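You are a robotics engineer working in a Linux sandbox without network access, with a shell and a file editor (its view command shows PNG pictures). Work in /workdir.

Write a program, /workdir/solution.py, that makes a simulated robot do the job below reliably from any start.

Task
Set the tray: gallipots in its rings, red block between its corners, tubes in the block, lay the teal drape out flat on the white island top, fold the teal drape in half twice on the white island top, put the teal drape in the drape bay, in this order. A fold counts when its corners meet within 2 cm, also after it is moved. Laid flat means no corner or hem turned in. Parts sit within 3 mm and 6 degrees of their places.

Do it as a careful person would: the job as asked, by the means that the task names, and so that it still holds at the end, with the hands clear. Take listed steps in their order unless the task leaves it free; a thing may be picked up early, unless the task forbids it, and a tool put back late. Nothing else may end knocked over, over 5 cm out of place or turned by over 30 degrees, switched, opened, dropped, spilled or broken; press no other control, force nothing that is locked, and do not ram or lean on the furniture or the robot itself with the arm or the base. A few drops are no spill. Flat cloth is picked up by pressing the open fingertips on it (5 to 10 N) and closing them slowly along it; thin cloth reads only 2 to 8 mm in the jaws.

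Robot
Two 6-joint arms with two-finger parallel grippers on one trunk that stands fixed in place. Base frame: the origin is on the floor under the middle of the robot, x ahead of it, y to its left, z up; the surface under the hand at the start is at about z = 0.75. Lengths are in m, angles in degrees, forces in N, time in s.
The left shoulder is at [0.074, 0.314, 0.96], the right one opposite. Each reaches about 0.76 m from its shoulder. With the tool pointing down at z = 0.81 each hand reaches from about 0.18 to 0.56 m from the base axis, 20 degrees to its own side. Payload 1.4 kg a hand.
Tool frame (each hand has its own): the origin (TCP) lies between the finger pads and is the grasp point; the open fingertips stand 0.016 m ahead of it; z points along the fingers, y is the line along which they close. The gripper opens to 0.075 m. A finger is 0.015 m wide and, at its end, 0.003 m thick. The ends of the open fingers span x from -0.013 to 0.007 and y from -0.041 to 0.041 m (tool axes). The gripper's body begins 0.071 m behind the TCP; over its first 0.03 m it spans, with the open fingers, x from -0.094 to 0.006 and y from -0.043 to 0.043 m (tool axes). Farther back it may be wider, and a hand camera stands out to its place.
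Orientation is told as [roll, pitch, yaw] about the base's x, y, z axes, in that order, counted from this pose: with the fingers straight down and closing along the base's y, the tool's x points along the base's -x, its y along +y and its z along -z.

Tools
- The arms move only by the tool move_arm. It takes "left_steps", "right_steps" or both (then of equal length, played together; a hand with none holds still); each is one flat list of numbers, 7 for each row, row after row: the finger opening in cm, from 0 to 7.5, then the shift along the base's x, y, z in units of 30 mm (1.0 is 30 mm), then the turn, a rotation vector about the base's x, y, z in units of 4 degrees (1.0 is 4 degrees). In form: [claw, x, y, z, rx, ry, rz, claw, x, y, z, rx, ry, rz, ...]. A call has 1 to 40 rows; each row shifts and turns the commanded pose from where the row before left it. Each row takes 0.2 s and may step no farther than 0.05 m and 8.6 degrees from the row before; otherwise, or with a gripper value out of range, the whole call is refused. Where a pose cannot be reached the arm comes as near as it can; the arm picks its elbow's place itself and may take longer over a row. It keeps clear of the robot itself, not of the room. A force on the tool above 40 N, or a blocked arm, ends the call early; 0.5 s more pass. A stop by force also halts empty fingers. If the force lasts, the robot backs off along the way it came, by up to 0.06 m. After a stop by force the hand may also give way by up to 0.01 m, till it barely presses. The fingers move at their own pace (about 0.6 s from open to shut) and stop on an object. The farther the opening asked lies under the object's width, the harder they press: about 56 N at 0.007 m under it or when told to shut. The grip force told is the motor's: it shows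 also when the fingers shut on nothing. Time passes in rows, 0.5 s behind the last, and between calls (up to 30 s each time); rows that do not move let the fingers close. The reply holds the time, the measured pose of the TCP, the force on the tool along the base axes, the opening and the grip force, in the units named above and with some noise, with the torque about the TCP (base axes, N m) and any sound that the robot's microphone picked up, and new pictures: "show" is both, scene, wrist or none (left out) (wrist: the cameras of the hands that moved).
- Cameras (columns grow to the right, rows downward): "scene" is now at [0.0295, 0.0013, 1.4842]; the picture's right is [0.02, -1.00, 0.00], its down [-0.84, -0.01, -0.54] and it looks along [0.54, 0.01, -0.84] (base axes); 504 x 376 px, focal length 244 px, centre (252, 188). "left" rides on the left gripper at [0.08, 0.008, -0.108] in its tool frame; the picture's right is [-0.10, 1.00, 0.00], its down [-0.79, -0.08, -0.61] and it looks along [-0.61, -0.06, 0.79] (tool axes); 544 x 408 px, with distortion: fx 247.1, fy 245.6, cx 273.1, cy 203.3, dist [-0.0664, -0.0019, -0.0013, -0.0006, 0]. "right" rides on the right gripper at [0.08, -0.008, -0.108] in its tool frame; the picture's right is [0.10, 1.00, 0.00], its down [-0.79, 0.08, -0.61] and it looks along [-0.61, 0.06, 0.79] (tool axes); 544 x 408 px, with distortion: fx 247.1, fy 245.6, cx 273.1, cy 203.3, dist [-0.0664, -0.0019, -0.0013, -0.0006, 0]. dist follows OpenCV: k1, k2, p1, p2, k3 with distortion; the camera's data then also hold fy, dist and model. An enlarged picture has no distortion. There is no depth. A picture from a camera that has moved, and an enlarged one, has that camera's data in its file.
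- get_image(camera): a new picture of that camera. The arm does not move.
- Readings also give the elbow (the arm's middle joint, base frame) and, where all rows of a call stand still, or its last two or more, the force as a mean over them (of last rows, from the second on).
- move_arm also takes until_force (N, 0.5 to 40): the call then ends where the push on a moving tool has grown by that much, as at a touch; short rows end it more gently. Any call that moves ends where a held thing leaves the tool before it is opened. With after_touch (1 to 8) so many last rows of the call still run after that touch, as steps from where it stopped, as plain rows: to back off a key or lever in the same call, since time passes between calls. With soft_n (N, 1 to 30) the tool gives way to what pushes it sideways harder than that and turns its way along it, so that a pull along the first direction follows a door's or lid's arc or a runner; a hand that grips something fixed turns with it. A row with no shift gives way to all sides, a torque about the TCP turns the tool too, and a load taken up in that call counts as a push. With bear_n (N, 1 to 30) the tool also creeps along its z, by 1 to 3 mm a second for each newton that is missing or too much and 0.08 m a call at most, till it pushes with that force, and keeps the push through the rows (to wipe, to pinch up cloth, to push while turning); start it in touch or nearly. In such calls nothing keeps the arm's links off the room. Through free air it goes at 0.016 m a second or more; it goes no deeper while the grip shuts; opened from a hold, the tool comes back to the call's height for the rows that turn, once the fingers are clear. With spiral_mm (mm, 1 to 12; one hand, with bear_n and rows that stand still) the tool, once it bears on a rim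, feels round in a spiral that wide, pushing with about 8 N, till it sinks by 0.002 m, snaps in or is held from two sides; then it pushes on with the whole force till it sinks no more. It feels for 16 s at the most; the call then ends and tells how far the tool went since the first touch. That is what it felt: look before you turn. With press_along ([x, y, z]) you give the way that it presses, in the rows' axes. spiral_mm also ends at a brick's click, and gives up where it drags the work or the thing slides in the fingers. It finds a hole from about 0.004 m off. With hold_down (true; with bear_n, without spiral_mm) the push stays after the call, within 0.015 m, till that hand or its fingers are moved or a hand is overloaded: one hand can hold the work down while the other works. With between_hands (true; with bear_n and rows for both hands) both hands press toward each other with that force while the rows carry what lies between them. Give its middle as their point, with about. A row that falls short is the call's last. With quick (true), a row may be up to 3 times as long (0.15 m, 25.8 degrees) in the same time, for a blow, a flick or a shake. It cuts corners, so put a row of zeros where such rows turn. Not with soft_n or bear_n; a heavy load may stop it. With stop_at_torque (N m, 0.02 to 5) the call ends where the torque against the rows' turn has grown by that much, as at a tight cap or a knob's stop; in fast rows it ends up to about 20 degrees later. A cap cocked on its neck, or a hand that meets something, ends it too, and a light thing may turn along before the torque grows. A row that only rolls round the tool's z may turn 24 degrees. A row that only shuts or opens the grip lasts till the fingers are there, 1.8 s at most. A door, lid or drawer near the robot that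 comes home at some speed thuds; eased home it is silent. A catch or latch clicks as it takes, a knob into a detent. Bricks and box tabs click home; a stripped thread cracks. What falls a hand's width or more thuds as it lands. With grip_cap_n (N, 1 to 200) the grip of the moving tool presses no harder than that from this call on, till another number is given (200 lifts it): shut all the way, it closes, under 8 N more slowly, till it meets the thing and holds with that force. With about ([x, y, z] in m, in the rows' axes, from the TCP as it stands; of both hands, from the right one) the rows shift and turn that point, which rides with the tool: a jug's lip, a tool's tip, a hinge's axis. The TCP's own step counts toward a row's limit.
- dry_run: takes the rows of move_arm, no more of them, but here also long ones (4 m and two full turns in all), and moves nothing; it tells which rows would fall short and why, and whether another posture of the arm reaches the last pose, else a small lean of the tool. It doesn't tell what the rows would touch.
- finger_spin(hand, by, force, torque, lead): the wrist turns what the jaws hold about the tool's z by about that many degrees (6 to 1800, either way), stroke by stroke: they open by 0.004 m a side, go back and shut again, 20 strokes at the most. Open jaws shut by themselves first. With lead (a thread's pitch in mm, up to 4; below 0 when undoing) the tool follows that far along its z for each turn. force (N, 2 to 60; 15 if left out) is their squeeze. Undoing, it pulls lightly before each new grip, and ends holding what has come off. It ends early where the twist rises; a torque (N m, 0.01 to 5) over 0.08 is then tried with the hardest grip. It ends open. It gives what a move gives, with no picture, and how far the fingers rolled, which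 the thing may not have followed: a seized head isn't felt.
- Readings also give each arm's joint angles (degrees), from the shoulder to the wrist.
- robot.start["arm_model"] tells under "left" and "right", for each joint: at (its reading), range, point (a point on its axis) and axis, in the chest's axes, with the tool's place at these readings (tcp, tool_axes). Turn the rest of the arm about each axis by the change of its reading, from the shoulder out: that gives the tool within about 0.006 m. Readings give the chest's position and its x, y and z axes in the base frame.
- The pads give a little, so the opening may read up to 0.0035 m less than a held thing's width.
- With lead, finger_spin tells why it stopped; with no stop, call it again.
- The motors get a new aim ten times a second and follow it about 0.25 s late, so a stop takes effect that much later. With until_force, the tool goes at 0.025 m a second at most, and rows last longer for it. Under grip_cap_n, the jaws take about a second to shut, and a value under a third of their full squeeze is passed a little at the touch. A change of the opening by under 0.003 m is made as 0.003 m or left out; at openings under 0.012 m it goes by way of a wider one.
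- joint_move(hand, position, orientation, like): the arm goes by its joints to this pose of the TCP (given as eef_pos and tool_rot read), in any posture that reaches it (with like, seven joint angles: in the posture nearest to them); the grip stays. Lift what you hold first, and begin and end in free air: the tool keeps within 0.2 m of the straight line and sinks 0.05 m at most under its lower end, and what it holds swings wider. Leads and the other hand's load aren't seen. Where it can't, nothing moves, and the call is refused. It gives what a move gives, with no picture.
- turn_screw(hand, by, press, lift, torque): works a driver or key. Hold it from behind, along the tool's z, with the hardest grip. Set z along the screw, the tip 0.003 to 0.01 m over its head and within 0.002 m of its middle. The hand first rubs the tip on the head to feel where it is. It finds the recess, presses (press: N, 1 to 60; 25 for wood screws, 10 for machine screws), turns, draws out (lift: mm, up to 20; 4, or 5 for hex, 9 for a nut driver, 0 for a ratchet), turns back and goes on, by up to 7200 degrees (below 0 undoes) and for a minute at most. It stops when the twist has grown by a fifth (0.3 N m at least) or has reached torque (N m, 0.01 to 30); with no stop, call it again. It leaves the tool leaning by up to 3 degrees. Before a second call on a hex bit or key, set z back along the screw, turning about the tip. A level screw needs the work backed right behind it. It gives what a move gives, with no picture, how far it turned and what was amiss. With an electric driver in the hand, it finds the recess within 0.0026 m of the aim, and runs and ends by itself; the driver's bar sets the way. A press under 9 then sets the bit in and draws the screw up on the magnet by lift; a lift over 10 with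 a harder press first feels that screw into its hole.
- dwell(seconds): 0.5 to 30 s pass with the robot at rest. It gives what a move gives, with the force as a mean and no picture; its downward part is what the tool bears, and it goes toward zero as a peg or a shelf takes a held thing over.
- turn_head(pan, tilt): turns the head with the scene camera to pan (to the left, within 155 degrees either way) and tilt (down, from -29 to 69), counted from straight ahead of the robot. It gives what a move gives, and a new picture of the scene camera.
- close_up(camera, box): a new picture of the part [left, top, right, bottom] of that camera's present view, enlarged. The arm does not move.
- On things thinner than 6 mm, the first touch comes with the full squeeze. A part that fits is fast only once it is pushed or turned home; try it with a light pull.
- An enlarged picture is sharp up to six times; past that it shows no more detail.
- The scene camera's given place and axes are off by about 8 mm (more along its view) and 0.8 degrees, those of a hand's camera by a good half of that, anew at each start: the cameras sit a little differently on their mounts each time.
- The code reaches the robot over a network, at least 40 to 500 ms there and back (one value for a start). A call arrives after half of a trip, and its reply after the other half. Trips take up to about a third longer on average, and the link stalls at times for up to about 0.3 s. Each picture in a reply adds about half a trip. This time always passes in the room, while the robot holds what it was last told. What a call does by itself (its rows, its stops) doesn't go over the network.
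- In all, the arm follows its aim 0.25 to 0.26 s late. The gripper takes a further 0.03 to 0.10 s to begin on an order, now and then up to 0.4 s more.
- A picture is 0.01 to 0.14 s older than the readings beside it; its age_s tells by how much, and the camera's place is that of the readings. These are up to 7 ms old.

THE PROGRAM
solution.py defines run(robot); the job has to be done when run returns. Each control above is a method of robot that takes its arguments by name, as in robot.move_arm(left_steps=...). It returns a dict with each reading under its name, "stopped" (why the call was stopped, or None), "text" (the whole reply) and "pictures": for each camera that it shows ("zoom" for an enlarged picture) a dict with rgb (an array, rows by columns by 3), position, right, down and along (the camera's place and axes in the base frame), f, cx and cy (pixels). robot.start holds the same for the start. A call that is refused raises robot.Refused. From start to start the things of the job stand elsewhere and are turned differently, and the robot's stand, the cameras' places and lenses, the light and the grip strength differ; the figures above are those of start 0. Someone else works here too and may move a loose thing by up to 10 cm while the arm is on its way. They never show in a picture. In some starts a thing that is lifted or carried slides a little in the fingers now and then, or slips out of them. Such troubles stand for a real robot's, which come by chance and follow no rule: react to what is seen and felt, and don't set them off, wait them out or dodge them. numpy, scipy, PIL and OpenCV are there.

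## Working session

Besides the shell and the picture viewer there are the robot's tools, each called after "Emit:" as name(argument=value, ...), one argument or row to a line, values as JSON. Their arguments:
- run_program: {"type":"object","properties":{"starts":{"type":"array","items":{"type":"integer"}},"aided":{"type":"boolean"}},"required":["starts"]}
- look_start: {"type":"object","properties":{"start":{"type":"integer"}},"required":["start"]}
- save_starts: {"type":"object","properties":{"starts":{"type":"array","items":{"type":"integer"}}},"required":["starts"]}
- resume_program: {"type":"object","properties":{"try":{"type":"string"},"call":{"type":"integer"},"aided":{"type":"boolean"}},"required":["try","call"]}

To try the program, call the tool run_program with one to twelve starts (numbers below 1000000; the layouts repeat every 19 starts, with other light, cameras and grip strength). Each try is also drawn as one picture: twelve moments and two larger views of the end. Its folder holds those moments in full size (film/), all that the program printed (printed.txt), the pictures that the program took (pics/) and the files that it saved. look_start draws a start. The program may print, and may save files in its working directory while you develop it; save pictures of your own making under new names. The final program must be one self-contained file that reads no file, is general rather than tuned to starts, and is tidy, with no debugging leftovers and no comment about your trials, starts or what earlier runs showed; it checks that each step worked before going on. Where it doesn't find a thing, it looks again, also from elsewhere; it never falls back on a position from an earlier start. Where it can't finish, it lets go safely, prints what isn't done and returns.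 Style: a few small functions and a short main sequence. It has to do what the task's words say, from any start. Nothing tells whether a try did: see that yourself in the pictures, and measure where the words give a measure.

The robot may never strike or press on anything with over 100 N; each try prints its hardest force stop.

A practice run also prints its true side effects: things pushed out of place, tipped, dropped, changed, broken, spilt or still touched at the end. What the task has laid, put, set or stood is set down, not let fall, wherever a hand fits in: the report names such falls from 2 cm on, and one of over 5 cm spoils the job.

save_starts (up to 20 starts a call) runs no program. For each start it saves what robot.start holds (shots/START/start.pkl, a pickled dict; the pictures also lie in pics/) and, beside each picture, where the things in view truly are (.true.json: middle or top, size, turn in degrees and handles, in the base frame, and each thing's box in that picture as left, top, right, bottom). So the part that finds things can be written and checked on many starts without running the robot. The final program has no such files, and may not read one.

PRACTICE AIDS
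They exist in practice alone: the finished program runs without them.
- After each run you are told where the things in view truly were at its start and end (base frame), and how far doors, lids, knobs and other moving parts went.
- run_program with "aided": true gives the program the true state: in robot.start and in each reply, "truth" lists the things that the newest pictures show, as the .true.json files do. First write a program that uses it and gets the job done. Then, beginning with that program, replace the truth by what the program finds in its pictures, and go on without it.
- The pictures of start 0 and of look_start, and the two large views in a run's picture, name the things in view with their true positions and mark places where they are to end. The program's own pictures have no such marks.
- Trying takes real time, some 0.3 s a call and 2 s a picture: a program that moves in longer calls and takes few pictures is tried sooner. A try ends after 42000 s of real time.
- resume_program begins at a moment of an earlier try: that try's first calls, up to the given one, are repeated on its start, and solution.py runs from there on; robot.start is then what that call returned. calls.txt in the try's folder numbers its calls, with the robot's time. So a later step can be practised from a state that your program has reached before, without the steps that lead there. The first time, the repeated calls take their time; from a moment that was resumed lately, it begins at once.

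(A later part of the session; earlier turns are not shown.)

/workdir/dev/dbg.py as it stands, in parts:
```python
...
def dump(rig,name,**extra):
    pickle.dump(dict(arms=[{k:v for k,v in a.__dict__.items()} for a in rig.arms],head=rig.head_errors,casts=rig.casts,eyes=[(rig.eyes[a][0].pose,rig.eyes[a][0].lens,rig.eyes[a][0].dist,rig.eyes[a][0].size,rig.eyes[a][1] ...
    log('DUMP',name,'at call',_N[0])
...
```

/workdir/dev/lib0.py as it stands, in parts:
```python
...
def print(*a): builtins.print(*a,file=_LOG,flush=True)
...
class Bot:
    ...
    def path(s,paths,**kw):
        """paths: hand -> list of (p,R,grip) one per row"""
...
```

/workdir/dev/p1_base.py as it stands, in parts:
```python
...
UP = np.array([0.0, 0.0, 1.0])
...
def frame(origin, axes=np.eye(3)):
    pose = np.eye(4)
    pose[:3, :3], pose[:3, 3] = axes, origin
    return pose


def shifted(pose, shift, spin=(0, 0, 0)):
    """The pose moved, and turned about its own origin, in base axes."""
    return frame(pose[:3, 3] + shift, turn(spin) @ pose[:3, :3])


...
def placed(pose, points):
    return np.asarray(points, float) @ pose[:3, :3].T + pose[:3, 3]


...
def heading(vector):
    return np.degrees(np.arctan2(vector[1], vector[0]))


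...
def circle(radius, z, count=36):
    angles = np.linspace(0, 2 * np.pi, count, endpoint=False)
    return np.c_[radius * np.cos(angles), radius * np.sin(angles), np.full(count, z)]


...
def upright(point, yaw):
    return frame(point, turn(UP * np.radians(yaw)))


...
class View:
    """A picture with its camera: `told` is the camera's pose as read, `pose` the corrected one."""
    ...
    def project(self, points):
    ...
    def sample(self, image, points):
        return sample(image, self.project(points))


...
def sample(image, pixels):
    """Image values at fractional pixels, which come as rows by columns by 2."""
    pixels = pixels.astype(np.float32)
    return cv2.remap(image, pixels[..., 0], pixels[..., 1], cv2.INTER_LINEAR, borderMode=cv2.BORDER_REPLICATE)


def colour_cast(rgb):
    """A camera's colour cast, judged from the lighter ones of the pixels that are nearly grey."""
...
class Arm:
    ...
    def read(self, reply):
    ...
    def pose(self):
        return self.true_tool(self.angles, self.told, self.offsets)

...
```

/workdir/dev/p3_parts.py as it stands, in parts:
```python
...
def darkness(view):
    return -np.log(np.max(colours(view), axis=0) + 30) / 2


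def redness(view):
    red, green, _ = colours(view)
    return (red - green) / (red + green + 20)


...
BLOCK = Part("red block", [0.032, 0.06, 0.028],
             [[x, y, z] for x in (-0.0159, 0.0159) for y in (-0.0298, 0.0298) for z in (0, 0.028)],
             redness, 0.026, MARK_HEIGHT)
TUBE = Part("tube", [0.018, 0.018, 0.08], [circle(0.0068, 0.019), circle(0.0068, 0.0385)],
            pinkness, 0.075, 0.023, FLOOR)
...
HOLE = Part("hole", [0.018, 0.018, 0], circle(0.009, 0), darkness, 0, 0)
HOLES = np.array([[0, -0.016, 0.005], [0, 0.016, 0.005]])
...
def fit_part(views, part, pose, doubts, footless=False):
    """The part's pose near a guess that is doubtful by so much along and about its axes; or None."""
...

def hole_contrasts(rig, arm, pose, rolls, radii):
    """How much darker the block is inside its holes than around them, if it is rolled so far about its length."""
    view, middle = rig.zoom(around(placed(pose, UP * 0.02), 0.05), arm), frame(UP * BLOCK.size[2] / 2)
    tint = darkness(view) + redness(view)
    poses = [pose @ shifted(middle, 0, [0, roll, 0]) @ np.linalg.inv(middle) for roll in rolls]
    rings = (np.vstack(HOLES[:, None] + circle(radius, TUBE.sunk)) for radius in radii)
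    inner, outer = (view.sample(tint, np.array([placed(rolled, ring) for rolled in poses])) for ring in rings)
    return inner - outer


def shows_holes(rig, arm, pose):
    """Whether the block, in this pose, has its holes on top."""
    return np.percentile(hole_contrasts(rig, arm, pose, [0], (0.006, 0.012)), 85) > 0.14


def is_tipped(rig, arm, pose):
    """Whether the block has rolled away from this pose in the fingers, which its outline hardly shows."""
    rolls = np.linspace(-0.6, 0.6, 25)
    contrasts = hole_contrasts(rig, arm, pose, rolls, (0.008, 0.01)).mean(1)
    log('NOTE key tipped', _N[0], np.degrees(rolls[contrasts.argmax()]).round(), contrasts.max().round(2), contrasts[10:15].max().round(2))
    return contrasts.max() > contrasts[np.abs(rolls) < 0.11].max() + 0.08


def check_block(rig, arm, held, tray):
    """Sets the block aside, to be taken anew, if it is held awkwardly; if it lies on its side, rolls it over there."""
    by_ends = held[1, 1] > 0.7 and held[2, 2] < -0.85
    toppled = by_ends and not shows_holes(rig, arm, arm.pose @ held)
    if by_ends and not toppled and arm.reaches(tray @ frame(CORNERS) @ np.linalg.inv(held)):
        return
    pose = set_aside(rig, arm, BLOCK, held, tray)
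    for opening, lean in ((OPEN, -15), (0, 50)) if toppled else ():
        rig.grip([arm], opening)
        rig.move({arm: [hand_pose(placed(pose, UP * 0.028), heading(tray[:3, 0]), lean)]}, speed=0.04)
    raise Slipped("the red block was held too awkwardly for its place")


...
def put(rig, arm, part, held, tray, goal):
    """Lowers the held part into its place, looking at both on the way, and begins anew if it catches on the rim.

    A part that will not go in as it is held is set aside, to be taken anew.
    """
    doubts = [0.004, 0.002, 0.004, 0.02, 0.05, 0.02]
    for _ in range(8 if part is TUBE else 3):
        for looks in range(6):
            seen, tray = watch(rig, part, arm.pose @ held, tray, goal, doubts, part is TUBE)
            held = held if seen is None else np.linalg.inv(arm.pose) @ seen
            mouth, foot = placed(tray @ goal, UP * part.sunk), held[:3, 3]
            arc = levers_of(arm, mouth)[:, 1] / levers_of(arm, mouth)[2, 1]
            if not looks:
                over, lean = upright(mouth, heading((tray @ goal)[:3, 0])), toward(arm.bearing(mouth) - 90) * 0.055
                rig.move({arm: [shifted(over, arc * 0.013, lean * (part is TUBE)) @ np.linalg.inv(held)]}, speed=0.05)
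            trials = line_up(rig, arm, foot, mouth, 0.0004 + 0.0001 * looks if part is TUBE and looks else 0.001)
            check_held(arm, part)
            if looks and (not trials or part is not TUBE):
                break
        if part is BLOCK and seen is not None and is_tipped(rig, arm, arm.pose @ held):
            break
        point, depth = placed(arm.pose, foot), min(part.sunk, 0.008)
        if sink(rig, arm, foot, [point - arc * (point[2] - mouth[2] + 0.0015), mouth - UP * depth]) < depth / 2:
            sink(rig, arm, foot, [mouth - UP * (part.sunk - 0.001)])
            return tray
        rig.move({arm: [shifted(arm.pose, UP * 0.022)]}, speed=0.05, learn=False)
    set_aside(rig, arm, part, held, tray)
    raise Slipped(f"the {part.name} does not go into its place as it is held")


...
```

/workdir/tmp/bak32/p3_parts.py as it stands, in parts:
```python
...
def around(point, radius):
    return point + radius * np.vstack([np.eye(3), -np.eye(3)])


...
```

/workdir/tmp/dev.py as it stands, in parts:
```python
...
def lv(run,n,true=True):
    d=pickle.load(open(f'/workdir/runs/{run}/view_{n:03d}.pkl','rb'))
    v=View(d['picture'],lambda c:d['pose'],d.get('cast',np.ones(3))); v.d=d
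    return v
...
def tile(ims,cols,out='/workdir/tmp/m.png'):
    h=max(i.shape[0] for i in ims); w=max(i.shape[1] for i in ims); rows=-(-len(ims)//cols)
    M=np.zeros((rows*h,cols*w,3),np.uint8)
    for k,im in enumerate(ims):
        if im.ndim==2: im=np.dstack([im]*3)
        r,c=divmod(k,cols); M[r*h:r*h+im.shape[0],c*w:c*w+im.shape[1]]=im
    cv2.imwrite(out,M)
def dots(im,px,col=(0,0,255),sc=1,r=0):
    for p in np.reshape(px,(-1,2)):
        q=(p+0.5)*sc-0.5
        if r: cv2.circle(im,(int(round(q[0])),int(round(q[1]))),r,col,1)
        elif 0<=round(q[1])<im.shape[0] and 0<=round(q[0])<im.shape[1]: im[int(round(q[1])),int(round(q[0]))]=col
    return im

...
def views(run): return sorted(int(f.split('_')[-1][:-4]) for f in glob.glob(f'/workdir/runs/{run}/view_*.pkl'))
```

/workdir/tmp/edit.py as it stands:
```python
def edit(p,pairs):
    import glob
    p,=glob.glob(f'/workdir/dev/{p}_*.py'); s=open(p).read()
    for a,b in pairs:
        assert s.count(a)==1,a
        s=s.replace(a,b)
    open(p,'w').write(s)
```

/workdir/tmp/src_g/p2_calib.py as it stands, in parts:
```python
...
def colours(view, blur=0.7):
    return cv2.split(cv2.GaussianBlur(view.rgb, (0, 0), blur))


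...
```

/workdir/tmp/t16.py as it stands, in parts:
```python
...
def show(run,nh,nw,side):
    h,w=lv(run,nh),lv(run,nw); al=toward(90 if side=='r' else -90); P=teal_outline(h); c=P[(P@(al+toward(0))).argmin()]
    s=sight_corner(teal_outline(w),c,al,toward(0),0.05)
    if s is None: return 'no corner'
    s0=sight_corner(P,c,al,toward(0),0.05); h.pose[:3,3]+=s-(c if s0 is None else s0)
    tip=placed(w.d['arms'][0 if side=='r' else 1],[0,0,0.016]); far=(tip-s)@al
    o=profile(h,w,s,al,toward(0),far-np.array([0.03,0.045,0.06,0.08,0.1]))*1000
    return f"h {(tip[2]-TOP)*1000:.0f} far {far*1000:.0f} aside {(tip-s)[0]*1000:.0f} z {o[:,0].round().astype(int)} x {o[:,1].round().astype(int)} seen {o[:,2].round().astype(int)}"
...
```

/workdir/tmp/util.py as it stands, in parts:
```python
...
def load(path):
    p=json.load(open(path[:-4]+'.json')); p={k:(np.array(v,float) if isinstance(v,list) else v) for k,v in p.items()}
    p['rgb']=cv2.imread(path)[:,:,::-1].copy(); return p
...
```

View /workdir/tmp/m.png

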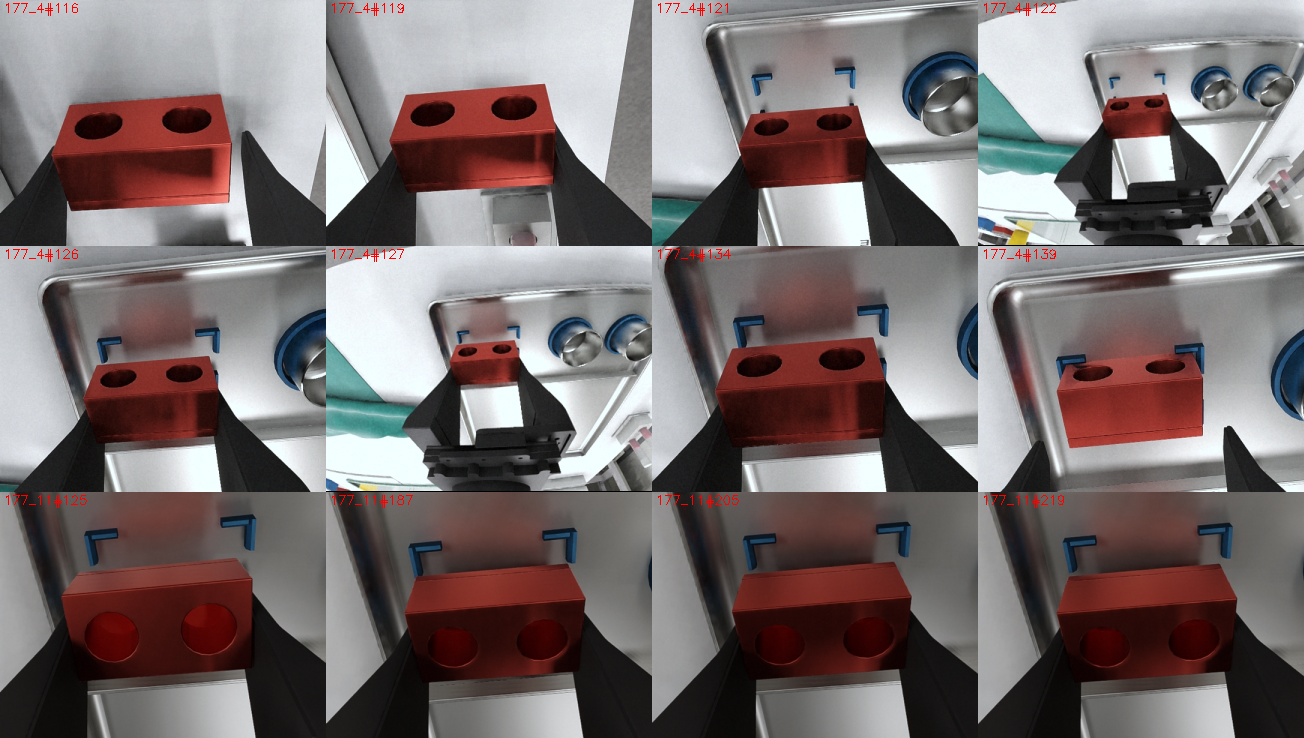

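```bash
cd /workdir && grep -h "NOTE key holes" runs/1[5-7]*/log.txt | awk '{print $5}' | sort -n | tr '\n' ' '; echo; cat > tmp/holes.py <<'EOF'
exec(open('/workdir/tmp/dev.py').read())
import re,os
def log(*a): pass
def quality(s): pass
D=[]
for f in sorted(glob.glob('runs/1[5-7]*/log.txt')):
    run=f.split('/')[1]
    if 'red block' not in open(f).read(): continue
    for n in views(run):
        if n>300: break
        d=pickle.load(open(f'runs/{run}/view_{n:03d}.pkl','rb'))
        if d['side']!='left' or not 0.056<d['width']<0.0625 or d['picture']['f']<300 or 'red tube block' not in d['truth']: continue
        v=lv(run,n); t=d['truth']['red tube block'][0]; tool=d['tool']
        if np.linalg.norm(tool[:3,3]-t['centre'])>0.04: continue
        g=upright(tool[:3,3]-UP*0.026,heading(tool[:3,1])-90)
        p=fit_part([v],BLOCK,g,[0.004, 0.002, 0.004, 0.02, 0.05, 0.02],False)
        D.append((run,n,t['tilt'],g,p))
pickle.dump(D,open('tmp/holes.pkl','wb')); print(len(D),sum(d[2]>45 for d in D),sum(8<d[2]<45 for d in D),sum(d[4] is None for d in D))
EOF
time python3 tmp/holes.py
```

```text
0.04 0.05 0.07 0.16 0.25 0.26 0.36 0.37 0.38 0.39 0.41 0.41 0.41 0.42 0.43 0.44 0.44 0.45 0.45 0.46 0.46 0.47 0.47 0.48 0.5 0.57 0.58 0.6 0.62 0.8 0.81 0.88 0.97 
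182 10 24 4
real	0m20.122s
user	0m6.176s
sys	0m1.529s
```

```bash
cd /workdir && cat > tmp/holes2.py <<'EOF'
exec(open('/workdir/tmp/dev.py').read())
D=pickle.load(open('tmp/holes.pkl','rb'))
rolls=np.linspace(-0.6,0.6,25); middle=frame(UP*0.014)
def score(v,pose,tint,radii,ys,stat):
    out=[]
    for roll in rolls:
        best=-9
        for y in ys:
            r=pose@shifted(middle,[0,y,0],[0,roll,0])@np.linalg.inv(middle)
            a,b=(v.sample(tint,placed(r,HOLES[:,None]+circle(q,TUBE.sunk))) for q in radii)
            best=max(best,stat(a-b))
        out.append(best)
    return np.array(out)
tints=dict(dr=lambda v:darkness(v)+redness(v),r=redness,r2=lambda v:0.3*darkness(v)+redness(v))
Vs=[lv(d[0],d[1]) for d in D]
for tn,tf in tints.items():
  T=[tf(v) for v in Vs]
  for radii in ((0.008,0.01),(0.007,0.011),(0.006,0.012)):
    for sn,stat in dict(mean=np.mean,med=np.median,p30=lambda x:np.percentile(x,30)).items():
        S=np.array([score(v,d[3] if d[4] is None else d[4],t,radii,[0],stat) for d,v,t in zip(D,Vs,T)])
        tilt=np.array([d[2] for d in D]); new=np.array([d[0]>'155' for d in D]); m=S.max(1)
        print(tn,radii,sn,'toppled max',m[tilt>45].max().round(3),'upright',np.sort(m[(tilt<=8)&new])[:4].round(3),'tipped',np.sort(m[(tilt>8)&(tilt<45)&new])[:7].round(3))
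EOF
time python3 tmp/holes2.py
```

```text
dr (0.008, 0.01) mean toppled max 0.065 upright [0.156 0.168 0.189 0.205] tipped [0.053 0.074 0.076 0.082 0.09  0.099 0.159]
dr (0.008, 0.01) med toppled max 0.046 upright [0.04  0.085 0.12  0.196] tipped [0.007 0.01  0.014 0.039 0.048 0.059 0.078]
dr (0.008, 0.01) p30 toppled max 0.011 upright [0.004 0.019 0.028 0.158] tipped [-0.007 -0.003 -0.002 -0.002 -0.002 -0.001  0.001]
dr (0.007, 0.011) mean toppled max 0.119 upright [0.187 0.2   0.2   0.202] tipped [0.113 0.114 0.12  0.14  0.144 0.153 0.205]
dr (0.007, 0.011) med toppled max 0.101 upright [0.184 0.187 0.188 0.189] tipped [0.015 0.04  0.148 0.167 0.17  0.175 0.249]
dr (0.007, 0.011) p30 toppled max 0.018 upright [0.113 0.146 0.15  0.153] tipped [-0.015  0.006  0.024  0.034  0.062  0.076  0.122]
dr (0.006, 0.012) mean toppled max 0.16 upright [0.2   0.202 0.204 0.204] tipped [0.126 0.139 0.155 0.165 0.177 0.187 0.225]
dr (0.006, 0.012) med toppled max 0.151 upright [0.204 0.207 0.207 0.21 ] tipped [0.053 0.069 0.16  0.167 0.17  0.203 0.253]
dr (0.006, 0.012) p30 toppled max 0.037 upright [0.148 0.149 0.15  0.15 ] tipped [-0.013  0.003  0.113  0.123  0.129  0.139  0.17 ]
r (0.008, 0.01) mean toppled max 0.011 upright [0.02  0.021 0.021 0.023] tipped [0.009 0.01  0.01  0.01  0.01  0.01  0.01 ]
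r (0.008, 0.01) med toppled max 0.008 upright [0.017 0.026 0.028 0.032] tipped [0.004 0.004 0.005 0.005 0.006 0.006 0.007]
r (0.008, 0.01) p30 toppled max -0.002 upright [-0.004 -0.004 -0.003 -0.002] tipped [-0.005 -0.004 -0.002 -0.002 -0.002 -0.001 -0.001]
r (0.007, 0.011) mean toppled max 0.014 upright [0.022 0.025 0.029 0.032] tipped [0.013 0.015 0.015 0.016 0.017 0.017 0.018]
r (0.007, 0.011) med toppled max 0.016 upright [0.017 0.017 0.027 0.035] tipped [0.003 0.006 0.006 0.007 0.007 0.007 0.008]
r (0.007, 0.011) p30 toppled max 0.001 upright [-0.006 -0.005 -0.005 -0.   ] tipped [-0.004 -0.003 -0.002 -0.002 -0.001 -0.001 -0.   ]
r (0.006, 0.012) mean toppled max 0.021 upright [0.019 0.022 0.026 0.034] tipped [0.018 0.019 0.019 0.02  0.021 0.022 0.025]
r (0.006, 0.012) med toppled max 0.02 upright [0.011 0.014 0.018 0.03 ] tipped [0.009 0.011 0.011 0.013 0.013 0.013 0.017]
r (0.006, 0.012) p30 toppled max 0.005 upright [-0.008 -0.006 -0.005 -0.004] tipped [-0.006 -0.004 -0.004 -0.003 -0.002 -0.001  0.   ]
r2 (0.008, 0.01) mean toppled max 0.02 upright [0.099 0.1   0.101 0.111] tipped [0.013 0.018 0.019 0.02  0.029 0.041 0.042]
r2 (0.008, 0.01) med toppled max 0.019 upright [0.03  0.065 0.103 0.106] tipped [0.009 0.012 0.013 0.013 0.015 0.031 0.032]
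r2 (0.008, 0.01) p30 toppled max 0.003 upright [0.006 0.009 0.014 0.055] tipped [-0.006 -0.002 -0.002 -0.002 -0.001 -0.001  0.   ]
r2 (0.007, 0.011) mean toppled max 0.038 upright [0.1   0.11  0.115 0.119] tipped [0.026 0.049 0.054 0.061 0.068 0.081 0.082]
r2 (0.007, 0.011) med toppled max 0.025 upright [0.098 0.11  0.111 0.122] tipped [0.018 0.026 0.038 0.054 0.064 0.077 0.078]
r2 (0.007, 0.011) p30 toppled max 0.009 upright [0.064 0.079 0.08  0.084] tipped [-0.006  0.001  0.006  0.009  0.02   0.036  0.037]
r2 (0.006, 0.012) mean toppled max 0.052 upright [0.121 0.128 0.136 0.137] tipped [0.028 0.071 0.077 0.079 0.085 0.088 0.102]
r2 (0.006, 0.012) med toppled max 0.039 upright [0.124 0.127 0.137 0.137] tipped [0.023 0.045 0.079 0.081 0.084 0.098 0.099]
r2 (0.006, 0.012) p30 toppled max 0.012 upright [0.091 0.103 0.105 0.113] tipped [-0.005  0.003  0.011  0.045  0.056  0.061  0.067]
real	0m22.489s
user	0m22.352s
sys	0m0.299s
```

```bash
cd /workdir && python3 - <<'EOF'
s=open('tmp/holes2.py').read()
exec(s[:s.index('for tn,tf')])
rows=[]
for d,v in zip(D,Vs):
    t=darkness(v)+redness(v); S=score(v,d[3] if d[4] is None else d[4],t,(0.007,0.011),[0],lambda x:np.percentile(x,30))
    G=score(v,d[3],t,(0.007,0.011),[0],lambda x:np.percentile(x,30))
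    rows.append((round(S[12],3),round(S.max(),3),round(G.max(),3),d[2],d[0],d[1],d[4] is None))
for r in sorted(rows):
    if r[0]<0.14 or r[3]>6 or r[2]<0.1: print(*r)
EOF
```

```text
-0.117 -0.008 -0.001 92 158_start193 132 False
-0.077 -0.012 -0.018 92 159_start193 131 False
-0.073 0.27 0.163 19 177_start9 119 False
-0.059 -0.011 -0.008 90 157_start193 128 False
-0.054 -0.016 0.0 91 157_start193 132 False
-0.054 0.273 0.176 19 177_start9 115 False
-0.049 -0.014 -0.007 90 157_start193 140 False
-0.049 0.234 0.216 19 177_start9 108 False
-0.048 -0.015 -0.016 90 157_start193 147 False
-0.046 -0.001 -0.004 89 177_start4 134 False
-0.044 -0.025 -0.018 93 177_start4 121 False
-0.039 0.113 0.113 2 161_start151 145 True
-0.038 0.153 0.153 2 161_start151 152 True
-0.036 -0.015 0.022 24 176_start272 209 False
-0.035 0.006 0.059 24 176_start272 211 False
-0.031 0.304 0.361 16 176_start9 259 False
-0.029 -0.004 -0.02 90 177_start4 126 False
-0.026 0.034 -0.005 11 177_start4 97 False
-0.024 0.245 0.245 24 176_start272 219 True
-0.021 0.122 0.024 11 177_start11 123 False
-0.021 0.146 0.146 1 161_start151 147 True
-0.02 0.024 0.014 11 177_start11 125 False
-0.019 0.076 0.017 14 177_start11 118 False
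-0.018 0.248 0.138 19 177_start9 106 False
-0.012 0.062 0.065 21 176_start3 209 False
-0.008 0.018 0.02 90 177_start4 119 False
-0.001 0.279 0.331 18 176_start9 257 False
0.001 0.255 0.045 16 176_start11 259 False
0.006 0.194 0.004 13 177_start11 116 False
0.008 0.334 0.361 16 176_start9 266 False
0.031 0.323 0.322 10 177_start0 119 False
0.036 0.239 0.038 15 176_start11 266 False
0.037 0.316 0.318 10 177_start0 121 False
0.043 0.227 0.018 17 176_start11 257 False
0.061 0.32 0.305 10 177_start0 111 False
0.068 0.351 0.352 10 177_start0 109 False
0.139 0.146 0.11 4 154_start189 123 False
0.155 0.176 0.099 2 177_start11 248 False
0.167 0.385 0.255 7 176_start272 250 False
0.185 0.201 0.189 10 154_start189 116 False
0.187 0.187 0.094 1 177_start11 240 False
0.386 0.657 0.503 7 176_start272 248 False
0.528 0.528 0.075 1 172_start251 116 False
0.677 0.689 0.09 1 172_start251 106 False
```

```bash
cd /workdir && ls runs/175_start270/pics | sed -n 60,75p; cat runs/175_start270/pics/$(ls runs/175_start270/pics | grep zoom | grep json | sed -n 20p); echo; grep -n "casts" dev/p[12]*.py; grep -n "def colour_cast" -A8 dev/p*.py; cat tmp/fp.py; sed -n 95,110p runs/175_start270/calls.txt | cut -c1-200
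```

```text
081_zoom.png
082_left.json
082_left.png
092_zoom.json
092_zoom.png
093_left.json
093_left.png
102_zoom.json
102_zoom.png
103_left.json
103_left.png
106_scene.json
106_scene.png
107_zoom.json
107_zoom.png
109_zoom.json
{"position": [0.3984, 0.3432, 0.8842], "right": [0.1508, 0.9881, 0.0292], "down": [0.5895, -0.1137, 0.7998], "along": [0.7936, -0.1034, -0.5996], "f": 591.8, "cx": 265.5, "cy": 230.1, "age_s": 0.026}
dev/p1_base.py:355:        self.casts = {camera: colour_cast(picture["rgb"]) for camera, picture in robot.start["pictures"].items()}
dev/p1_base.py:368:            return View(picture, arm.camera_correction(), self.casts[arm.side])
dev/p1_base.py:369:        return View(picture, self.correct_head, self.casts["scene"])
dev/p1_base.py:165:def colour_cast(rgb):
dev/p1_base.py-166-    """A camera's colour cast, judged from the lighter ones of the pixels that are nearly grey."""
dev/p1_base.py-167-    some = rgb[::4, ::4].reshape(-1, 3).astype(float)
dev/p1_base.py-168-    some = some[(some.max(1) < 250) & (some.min(1) > 0.55 * some.max(1)) & (some.min(1) > 50)]
dev/p1_base.py-169-    if len(some) < 200:
dev/p1_base.py-170-        return np.ones(3)
dev/p1_base.py-171-    some = some[some[:, 0] >= np.median(some[:, 0])]
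dev/p1_base.py-172-    return np.median(some / some.mean(1, keepdims=True), axis=0)
dev/p1_base.py-173-
# fp.py RUN_START mode cols scale [from to]: pictures of a final-build run; mode h = head zooms, w = wrist
import sys,glob,json,cv2,numpy as np
def tile(ims,cols,out='/workdir/tmp/m.png'):
    h=max(i.shape[0] for i in ims); w=max(i.shape[1] for i in ims); rows=-(-len(ims)//cols)
    M=np.zeros((rows*h,cols*w,3),np.uint8)
    for k,im in enumerate(ims):
        r,c=divmod(k,cols); M[r*h:r*h+im.shape[0],c*w:c*w+im.shape[1]]=im
    cv2.imwrite(out,M)
run=sys.argv[1].replace('_','_start'); mode=sys.argv[2]; cols=int(sys.argv[3]); W=int(sys.argv[4])
lo,hi=(int(sys.argv[5]),int(sys.argv[6])) if len(sys.argv)>5 else (0,9999)
ims=[]
for f in sorted(glob.glob(f'/workdir/runs/{run}/pics/*.png')):
    n=int(f.split('/')[-1][:3])
    if not lo<=n<=hi: continue
    j=json.load(open(f[:-3]+'json')); head=j['position'][2]>1.35
    if (mode=='h' and head and 'zoom' in f) or (mode=='w' and not head) or mode=='a':
        im=cv2.imread(f); s=W/max(im.shape[1],im.shape[0]*4/3); im=cv2.resize(im,None,fx=s,fy=s,interpolation=cv2.INTER_AREA); cv2.putText(im,f.split('/')[-1][:-4],(3,12),0,0.42,(0,0,255)); ims.append(im)
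print(len(ims)); tile(ims,cols)
95 127.3 s close_up
96 128.7 s move_arm
97 128.8 s close_up
98 130.6 s move_arm
99 132.1 s move_arm
100 132.2 s close_up
101 136.2 s move_arm
102 136.3 s close_up
103 136.5 s get_image
104 138.3 s move_arm
105 139.2 s move_arm
106 140.0 s move_arm
107 140.2 s close_up
108 140.4 s get_image
109 142.6 s move_arm
110 143.4 s move_arm
```

```bash
cd /workdir && cat > tmp/holes3.py <<'EOF'
exec(open('/workdir/tmp/dev.py').read())
import json,os
from multiprocessing import Pool
def log(*a): pass
def quality(s): pass
M=frame([0.08,0.008,-0.108],Rotation.from_matrix(np.array([[-0.10,1,0],[-0.79,-0.08,-0.61],[-0.61,-0.06,0.79]]).T).as_matrix())
def load(f,cast):
    j=json.load(open(f[:-3]+'json')); j['rgb']=cv2.imread(f)[...,::-1]; return View(j,lambda c:c,cast)
def one(run):
    lefts=sorted(glob.glob(run+'/pics/*_left.png')); cast=colour_cast(cv2.imread(lefts[0])[...,::-1]); out=[]
    for f in lefts:
        n=int(f.split('/')[-1][:3]); z=f'{run}/pics/{n-1:03d}_zoom.png'
        if n>220 or not os.path.exists(z): continue
        w,v=load(f,cast),load(z,cast); tool=w.pose@np.linalg.inv(M)
        if (redness(v)>0.25).mean()<0.06: continue
        g=upright(tool[:3,3]-UP*0.026,heading(tool[:3,1])-90)
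        p=fit_part([v],BLOCK,g,[0.006,0.006,0.006,0.04,0.05,0.04],False)
        if p is None or abs(p[2,3]-g[2,3])>0.012: continue
        t=darkness(v)+redness(v)
        a,b,c,d=(v.sample(t,placed(p,HOLES[:,None]+circle(q,TUBE.sunk))) for q in (0.007,0.011,0.006,0.012))
        out.append((n,round(float(np.percentile(a-b,30)),3),round(float(np.percentile(c-d,30)),3)))
    return run,out
with Pool(4) as P: R=P.map(one,[r for k in (167,170,171,174,175) for r in sorted(glob.glob(f'runs/{k}_*'))])
for run,out in sorted(R,key=lambda r:min([o[1] for o in r[1]],default=9))[:22]: print(run,out)
print([r for r,o in R if not o])
EOF
time python3 tmp/holes3.py
```

```text
multiprocessing.pool.RemoteTraceback: 
"""
Traceback (most recent call last):
  File "/workdir/tmp/holes3.py", line 10, in one
    lefts=sorted(glob.glob(run+'/pics/*_left.png')); cast=colour_cast(cv2.imread(lefts[0])[...,::-1]); out=[]
                                                                                 ~~~~~^^^
IndexError: list index out of range
"""

The above exception was the direct cause of the following exception:

Traceback (most recent call last):
  File "/workdir/tmp/holes3.py", line 23, in <module>
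    with Pool(4) as P: R=P.map(one,[r for k in (167,170,171,174,175) for r in sorted(glob.glob(f'runs/{k}_*'))])
                         ~~~~~^^^^^^^^^^^^^^^^^^^^^^^^^^^^^^^^^^^^^^^^^^^^^^^^^^^^^^^^^^^^^^^^^^^^^^^^^^^^^^^^^^
IndexError: list index out of range

real	0m3.825s
user	0m6.490s
sys	0m0.445s
```

```bash
cd /workdir && sed -i "s/    lefts=sorted(glob.glob(run+'\/pics\/\*_left.png')); cast/    lefts=sorted(glob.glob(run+'\/pics\/*_left.png'))\n    if not lefts: return run,[]\n    cast/" tmp/holes3.py && time python3 tmp/holes3.py
```

```text
runs/175_start273 [(117, -0.005, 0.0), (128, -0.011, -0.002)]
runs/174_start259 [(116, 0.217, 0.208), (126, 0.189, 0.182)]
runs/174_start258 [(134, 0.195, 0.182), (141, 0.194, 0.184)]
runs/175_start275 [(118, 0.218, 0.223), (129, 0.246, 0.215)]
runs/175_start279 [(128, 0.309, 0.281), (139, 0.224, 0.211)]
runs/175_start277 [(124, 0.246, 0.236), (130, 0.231, 0.211)]
runs/174_start256 [(113, 0.235, 0.196)]
runs/174_start266 [(132, 0.288, 0.284), (140, 0.238, 0.195)]
runs/174_start263 [(144, 0.256, 0.226), (151, 0.241, 0.237)]
runs/175_start278 [(125, 0.254, 0.223), (130, 0.242, 0.201)]
runs/174_start260 [(128, 0.297, 0.265), (137, 0.247, 0.255)]
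runs/175_start268 [(121, 0.307, 0.275), (129, 0.249, 0.244)]
runs/175_start274 [(118, 0.279, 0.255), (126, 0.271, 0.22)]
runs/174_start267 [(121, 0.299, 0.304), (129, 0.3, 0.282)]
runs/174_start264 [(124, 0.333, 0.319), (132, 0.322, 0.308)]
runs/174_start262 [(120, 0.346, 0.32), (126, 0.334, 0.304)]
runs/174_start261 [(120, 0.382, 0.334), (125, 0.35, 0.309)]
runs/175_start271 [(121, 0.426, 0.376), (129, 0.372, 0.351)]
runs/175_start270 [(122, 0.375, 0.335), (127, 0.376, 0.349)]
runs/174_start257 [(120, 0.394, 0.361), (126, 0.383, 0.357)]
runs/167_start220 []
runs/167_start221 []
['runs/167_start220', 'runs/167_start221', 'runs/167_start222', 'runs/167_start223', 'runs/167_start224', 'runs/167_start225', 'runs/167_start226', 'runs/167_start227', 'runs/167_start228', 'runs/167_start229', 'runs/167_start230', 'runs/167_start231', 'runs/170_start232', 'runs/170_start233', 'runs/170_start234', 'runs/170_start235', 'runs/170_start236', 'runs/170_start237', 'runs/170_start238', 'runs/170_start239', 'runs/170_start240', 'runs/170_start241', 'runs/170_start242', 'runs/170_start243', 'runs/171_start244', 'runs/171_start245', 'runs/171_start246', 'runs/171_start247', 'runs/171_start248', 'runs/171_start249', 'runs/171_start250', 'runs/171_start251', 'runs/171_start252', 'runs/171_start253', 'runs/171_start254', 'runs/171_start255', 'runs/174_start265', 'runs/175_start269', 'runs/175_start272', 'runs/175_start276']
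real	0m3.647s
user	0m6.606s
sys	0m0.375s
```

```bash
cd /workdir && python3 tmp/fp.py 175_273 w 4 330 108 140
```

```text
9
```

View /workdir/tmp/m.png

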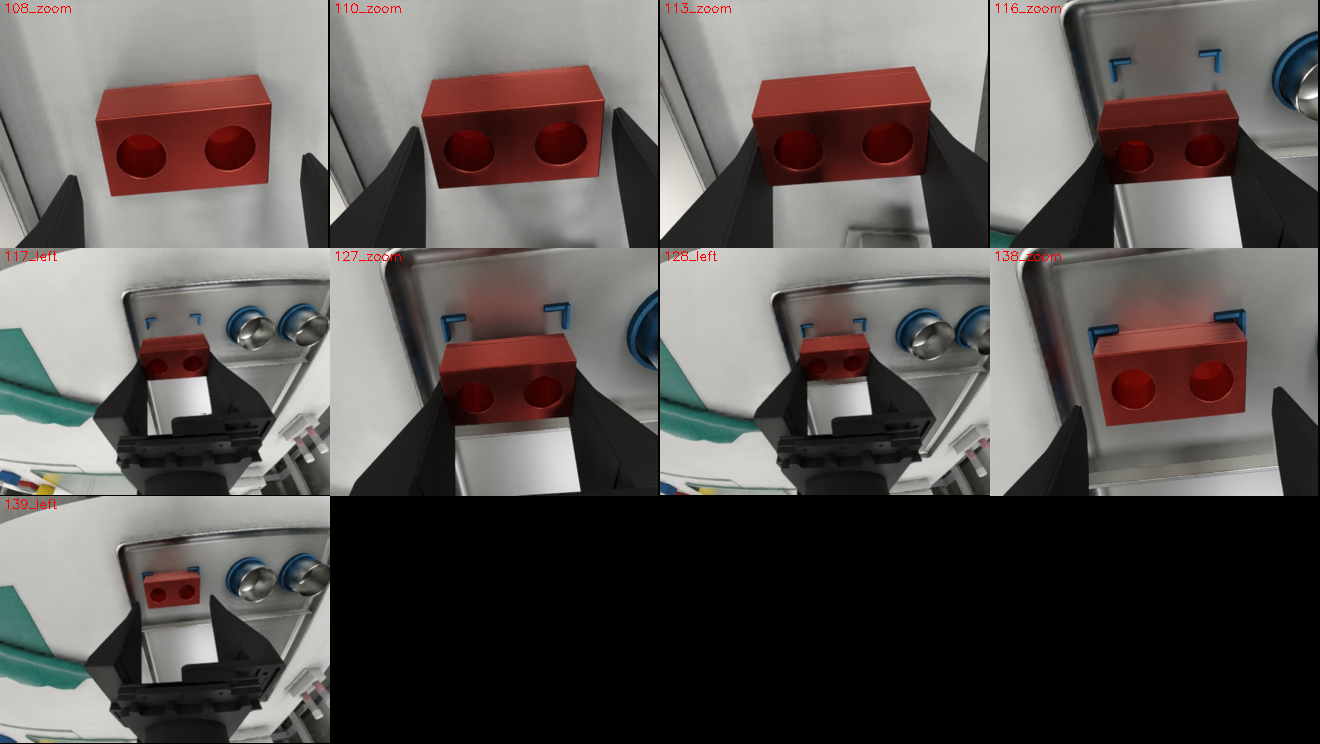

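```bash
cd /workdir && cat > tmp/holes4.py <<'EOF'
s=open('/workdir/tmp/holes3.py').read(); exec(s[:s.index('def one')])
D=pickle.load(open('tmp/holes.pkl','rb')); L=[(d[0],d[1],d[2],lv(d[0],d[1]),d[4]) for d in D if d[4] is not None and d[0]>'155']
for run in sorted(glob.glob('runs/17[45]_*')):
    lefts=sorted(glob.glob(run+'/pics/*_left.png')); cast=colour_cast(cv2.imread(lefts[0])[...,::-1])
    for f in lefts:
        n=int(f.split('/')[-1][:3]); z=f'{run}/pics/{n-1:03d}_zoom.png'
        if n>260 or not os.path.exists(z): continue
        w,v=load(f,cast),load(z,cast); tool=w.pose@np.linalg.inv(M)
        if (redness(v)>0.25).mean()<0.05: continue
        g=upright(tool[:3,3]-UP*0.026,heading(tool[:3,1])-90)
        p=fit_part([v],BLOCK,g,[0.006,0.006,0.006,0.04,0.05,0.04],False)
        if p is not None and abs(p[2,3]-g[2,3])<0.012: L.append((run[5:],n,0,v,p))
tints=dict(dr=lambda v:darkness(v)+redness(v),g8=lambda v:-np.log(colours(v)[1]+8)/2,g20=lambda v:-np.log(colours(v)[1]+20)/2)
tilt=np.array([l[2] for l in L]); middle=frame(UP*0.014)
for tn,tf in tints.items():
  T=[tf(l[3]) for l in L]
  for rolls in ([0],[-0.1,0,0.1],np.linspace(-0.6,0.6,13)):
    for pc in (30,50):
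        S=np.array([max(np.percentile(np.subtract(*(l[3].sample(t,placed(l[4]@shifted(middle,0,[0,r,0])@np.linalg.inv(middle),HOLES[:,None]+circle(q,TUBE.sunk))) for q in (0.007,0.011))),pc) for r in rolls) for l,t in zip(L,T)])
        print(tn,len(rolls),pc,'toppled',np.sort(S[tilt>45])[-2:].round(3),'upright',np.sort(S[tilt<=8])[:5].round(3),'tipped',np.sort(S[(tilt>10)&(tilt<45)])[[0,1,2,-3,-2,-1]].round(3))
ims=[]
for l in L:
    if l[0]=='175_start273':
        im=bgr(l[3]); dots(im,l[3].project(placed(l[4],HOLES[:,None]+circle(0.009,TUBE.sunk))),(0,255,0)); dots(im,l[3].project(placed(l[4],BLOCK.shape)),(0,255,0),r=2); ims.append(im)
tile(ims,2)
EOF
python3 tmp/holes4.py
```

```text
dr 1 30 toppled [-0.029 -0.008] upright [-0.011 -0.005  0.146  0.147  0.153] tipped [-0.073 -0.054 -0.049  0.008  0.036  0.043]
dr 1 50 toppled [-0.003  0.034] upright [0.01  0.013 0.169 0.178 0.182] tipped [-0.014 -0.009 -0.007  0.141  0.145  0.196]
dr 3 30 toppled [-0.021  0.003] upright [-0.002 -0.001  0.146  0.147  0.153] tipped [-0.03  -0.03  -0.029  0.061  0.065  0.083]
dr 3 50 toppled [0.015 0.06 ] upright [0.014 0.016 0.174 0.182 0.183] tipped [-0.014 -0.004  0.025  0.196  0.224  0.257]
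dr 13 30 toppled [-0.008  0.012] upright [0.003 0.02  0.146 0.147 0.153] tipped [-0.015  0.006  0.02   0.267  0.304  0.315]
dr 13 50 toppled [0.027 0.101] upright [0.056 0.085 0.174 0.182 0.183] tipped [0.015 0.04  0.148 0.377 0.392 0.426]
g8 1 30 toppled [-0.039 -0.013] upright [-0.012 -0.006  0.236  0.241  0.246] tipped [-0.114 -0.085 -0.07   0.008  0.052  0.103]
g8 1 50 toppled [-0.006  0.044] upright [0.014 0.021 0.289 0.298 0.306] tipped [-0.021 -0.012 -0.007  0.187  0.219  0.355]
g8 3 30 toppled [-0.033  0.005] upright [-0.003  0.001  0.238  0.241  0.248] tipped [-0.048 -0.045 -0.043  0.128  0.134  0.153]
g8 3 50 toppled [0.017 0.072] upright [0.024 0.028 0.29  0.306 0.308] tipped [-0.018 -0.007  0.032  0.34   0.345  0.384]
g8 13 30 toppled [-0.009  0.019] upright [0.007 0.034 0.238 0.241 0.248] tipped [-0.019 -0.001  0.035  0.424  0.46   0.485]
g8 13 50 toppled [0.036 0.123] upright [0.096 0.143 0.29  0.306 0.308] tipped [0.02  0.052 0.285 0.542 0.554 0.628]
g20 1 30 toppled [-0.026 -0.009] upright [-0.006 -0.004  0.122  0.125  0.13 ] tipped [-0.068 -0.051 -0.046  0.006  0.036  0.049]
g20 1 50 toppled [-0.004  0.032] upright [0.009 0.012 0.15  0.158 0.158] tipped [-0.015 -0.007 -0.005  0.131  0.136  0.217]
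g20 3 30 toppled [-0.022  0.003] upright [-0.001  0.001  0.122  0.125  0.13 ] tipped [-0.031 -0.029 -0.026  0.08   0.088  0.088]
g20 3 50 toppled [0.012 0.058] upright [0.015 0.019 0.15  0.158 0.158] tipped [-0.013 -0.005  0.024  0.187  0.247  0.251]
g20 13 30 toppled [-0.008  0.013] upright [0.004 0.019 0.122 0.125 0.13 ] tipped [-0.015 -0.001  0.019  0.252  0.277  0.288]
g20 13 50 toppled [0.025 0.097] upright [0.051 0.071 0.15  0.158 0.158] tipped [0.013 0.026 0.172 0.35  0.382 0.411]
```

View /workdir/tmp/m.png

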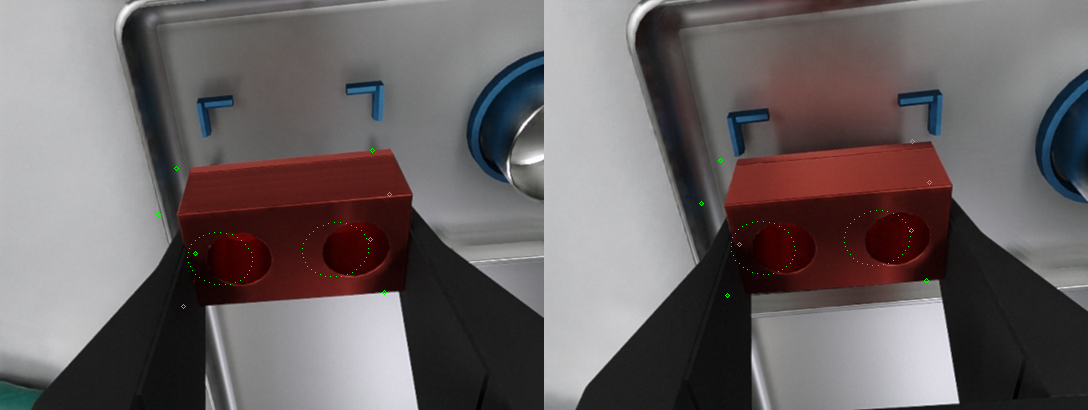

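```bash
cd /workdir && python3 - <<'EOF'
exec(open('tmp/edit.py').read())
s=open('dev/p3_parts.py').read()
old=s[s.index('def hole_contrasts'):s.index('def check_block')]
edit('p3',[
(old,'''def block_roll(rig, arm, pose):
    """How far the block is rolled about its length from this pose, as its holes tell; infinite if they do not show."""
    view, middle = rig.zoom(around(placed(pose, UP * 0.02), 0.05), arm), frame(UP * BLOCK.size[2] / 2)
    tint = darkness(view) + redness(view)

    def holes_show(roll, aside):
        rolled = pose @ shifted(middle, [0, aside, 0], [0, roll, 0]) @ np.linalg.inv(middle)
        inner, outer = (view.sample(tint, placed(rolled, HOLES[:, None] + circle(radius, TUBE.sunk)))
                        for radius in (0.007, 0.011))
        return np.percentile(inner - outer, 30) > V('hole', 0.07)
    rolls = [roll for roll in np.linspace(-0.7, 0.7, 29) for aside in np.linspace(-0.006, 0.006, 7)
             if holes_show(roll, aside)]
    log('NOTE key roll', _N[0], len(rolls), rolls and np.degrees(np.mean(rolls)).round())
    return abs(np.mean(rolls)) if rolls else np.inf


'''),
('toppled = by_ends and not shows_holes(rig, arm, arm.pose @ held)','toppled = by_ends and block_roll(rig, arm, arm.pose @ held) == np.inf'),
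('seen is not None and is_tipped(rig, arm, arm.pose @ held):','seen is not None and block_roll(rig, arm, arm.pose @ held) > 0.15:'),
])
s=open('/workdir/tmp/holes4.py').read(); exec(s[:s.index('tints=')])
import time
_N=[0]; OUT=[]
def log(*a): OUT.append(a)
def V(n,d): return d
class R:
    def zoom(self,*a): return self.v
r=R(); rows=[]; t0=time.time()
for l in L:
    r.v=l[3]; x=block_roll(r,None,l[4]); rows.append((l[2],round(float(np.degrees(min(x,9))),1),OUT[-1][2],l[0],l[1]))
print((time.time()-t0)/len(L))
up=[r for r in rows if r[0]<=5]
print(len(up),'upright: largest rolls',sorted(up,key=lambda r:-r[1])[:6]); print('fewest',sorted(up,key=lambda r:r[2])[:6])
for r in sorted(rows):
    if r[0]>5: print(r)
EOF
```

```text
0.03885328714237657
180 upright: largest rolls [(0, 10.9, 22, '174_start260', 128), (0, 10.3, 24, '175_start279', 128), (0, 10.0, 24, '175_start268', 121), (1, 9.8, 24, '157_start186', 109), (1, 9.7, 25, '156_start181', 104), (0, 9.7, 18, '156_start187', 100)]
fewest [(1, 1.9, 12, '159_start193', 163), (0, 2.9, 12, '175_start273', 128), (2, 0.2, 13, '157_start187', 113), (1, 1.5, 13, '176_start3', 255), (1, 0.7, 13, '177_start11', 205), (0, 3.5, 13, '175_start273', 117)]
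(6, 11.6, 24, '176_start272', 258)
(7, 12.4, 25, '176_start272', 248)
(7, 12.9, 22, '176_start272', 250)
(10, 12.3, 17, '177_start0', 119)
(10, 13.0, 17, '177_start0', 121)
(10, 15.4, 16, '177_start0', 109)
(10, 15.4, 16, '177_start0', 111)
(11, 13.2, 8, '177_start11', 123)
(11, 14.3, 5, '177_start11', 125)
(11, 15.8, 2, '177_start4', 97)
(13, 12.9, 10, '177_start11', 116)
(14, 15.8, 6, '177_start11', 118)
(15, 18.1, 9, '176_start11', 266)
(16, 17.9, 8, '176_start9', 259)
(16, 18.6, 8, '176_start11', 259)
(16, 20.1, 8, '176_start9', 266)
(17, 16.1, 8, '176_start11', 257)
(18, 20.1, 8, '176_start9', 257)
(19, 20.8, 8, '177_start9', 115)
(19, 21.5, 6, '177_start9', 119)
(19, 22.9, 4, '177_start9', 106)
(19, 24.4, 6, '177_start9', 108)
(21, 515.7, 0, '176_start3', 209)
(24, 515.7, 0, '176_start272', 209)
(24, 515.7, 0, '176_start272', 211)
(89, 515.7, 0, '177_start4', 134)
(90, 515.7, 0, '157_start193', 128)
(90, 515.7, 0, '157_start193', 140)
(90, 515.7, 0, '157_start193', 147)
(90, 515.7, 0, '177_start4', 119)
(90, 515.7, 0, '177_start4', 126)
(91, 515.7, 0, '157_start193', 132)
(92, 515.7, 0, '158_start193', 132)
(92, 515.7, 0, '159_start193', 131)
(93, 515.7, 0, '177_start4', 121)
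```

```bash
cd /workdir && python3 - <<'EOF'
exec(open('tmp/edit.py').read())
s=open('dev/p3_parts.py').read()
old=s[s.index('    def holes_show'):s.index('def check_block')]
edit('p3',[
(old,'''    def contrasts(roll, aside, step):
        rolled = pose @ shifted(middle, [0, aside, 0], [0, roll, 0]) @ np.linalg.inv(middle)
        inner, outer = (view.sample(tint, placed(rolled, HOLES[:, None] + circle(radius, TUBE.sunk)))
                        for radius in HOLE.size[0] / 2 + np.array([-step, step]))
        return inner - outer
    guesses = [(roll, aside) for roll in np.linspace(-0.7, 0.7, 29) for aside in np.linspace(-0.006, 0.006, 13)]
    roll, aside = max(guesses, key=lambda guess: contrasts(*guess, 0.001).mean())
    log('NOTE key roll', _N[0], np.percentile(contrasts(roll, aside, 0.0025), 30).round(2), np.degrees(roll).round(), aside.round(3))
    return abs(roll) if np.percentile(contrasts(roll, aside, 0.0025), 30) > 0.06 else np.inf


'''),
])
s=open('/workdir/tmp/holes4.py').read(); exec(s[:s.index('tints=')])
import time
_N=[0]; OUT=[]
def log(*a): OUT.append(a)
class R:
    def zoom(self,*a): return self.v
r=R(); rows=[]; t0=time.time()
for l in L:
    r.v=l[3]; x=block_roll(r,None,l[4]); rows.append((l[2],round(float(np.degrees(min(x,9))),1),round(float(OUT[-1][2]),2),l[0],l[1]))
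print((time.time()-t0)/len(L))
up=[r for r in rows if r[0]<=5]
print(len(up),'upright: largest rolls',sorted(up,key=lambda r:-r[1])[:6]); print('fewest',sorted(up,key=lambda r:r[2])[:6])
print(*[r for r in sorted(rows) if r[0]>5])
EOF
```

```text
0.055656499640886176
180 upright: largest rolls [(1, 2.9, 0.26, '156_start181', 104), (0, 2.9, 0.24, '156_start182', 125), (2, 2.9, 0.2, '156_start182', 137), (1, 2.9, 0.23, '156_start183', 107), (1, 2.9, 0.2, '156_start184', 94), (2, 2.9, 0.18, '156_start184', 100)]
fewest [(2, 2.9, 0.14, '176_start3', 246), (5, 2.9, 0.14, '177_start11', 190), (1, 2.9, 0.14, '177_start11', 205), (3, 2.9, 0.14, '177_start11', 208), (2, 2.9, 0.14, '177_start11', 253), (2, 0.0, 0.15, '157_start187', 113)]
(6, 5.7, 0.32, '176_start272', 258) (7, 5.7, 0.32, '176_start272', 250) (7, 5.7, 0.65, '176_start272', 248) (10, 11.5, 0.29, '177_start0', 119) (10, 11.5, 0.3, '177_start0', 111) (10, 11.5, 0.3, '177_start0', 121) (10, 11.5, 0.34, '177_start0', 109) (11, 11.5, 0.14, '177_start11', 123) (11, 14.3, 0.15, '177_start11', 125) (11, 14.3, 0.43, '177_start4', 97) (13, 14.3, 0.15, '177_start11', 116) (14, 14.3, 0.12, '177_start11', 118) (15, 17.2, 0.23, '176_start11', 266) (16, 17.2, 0.25, '176_start11', 259) (16, 20.1, 0.31, '176_start9', 259) (16, 20.1, 0.32, '176_start9', 266) (17, 20.1, 0.21, '176_start11', 257) (18, 22.9, 0.27, '176_start9', 257) (19, 22.9, 0.31, '177_start9', 119) (19, 22.9, 0.32, '177_start9', 115) (19, 25.8, 0.2, '177_start9', 106) (19, 25.8, 0.26, '177_start9', 108) (21, 515.7, 0.06, '176_start3', 209) (24, 515.7, -0.01, '176_start272', 209) (24, 515.7, -0.01, '176_start272', 211) (89, 515.7, -0.01, '177_start4', 134) (90, 515.7, -0.0, '157_start193', 128) (90, 515.7, -0.0, '157_start193', 140) (90, 515.7, -0.0, '157_start193',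 147) (90, 515.7, 0.0, '177_start4', 126) (90, 515.7, 0.02, '177_start4', 119) (91, 515.7, 0.01, '157_start193', 132) (92, 515.7, -0.02, '159_start193', 131) (92, 515.7, -0.01, '158_start193', 132) (93, 515.7, 0.02, '177_start4', 121)
```

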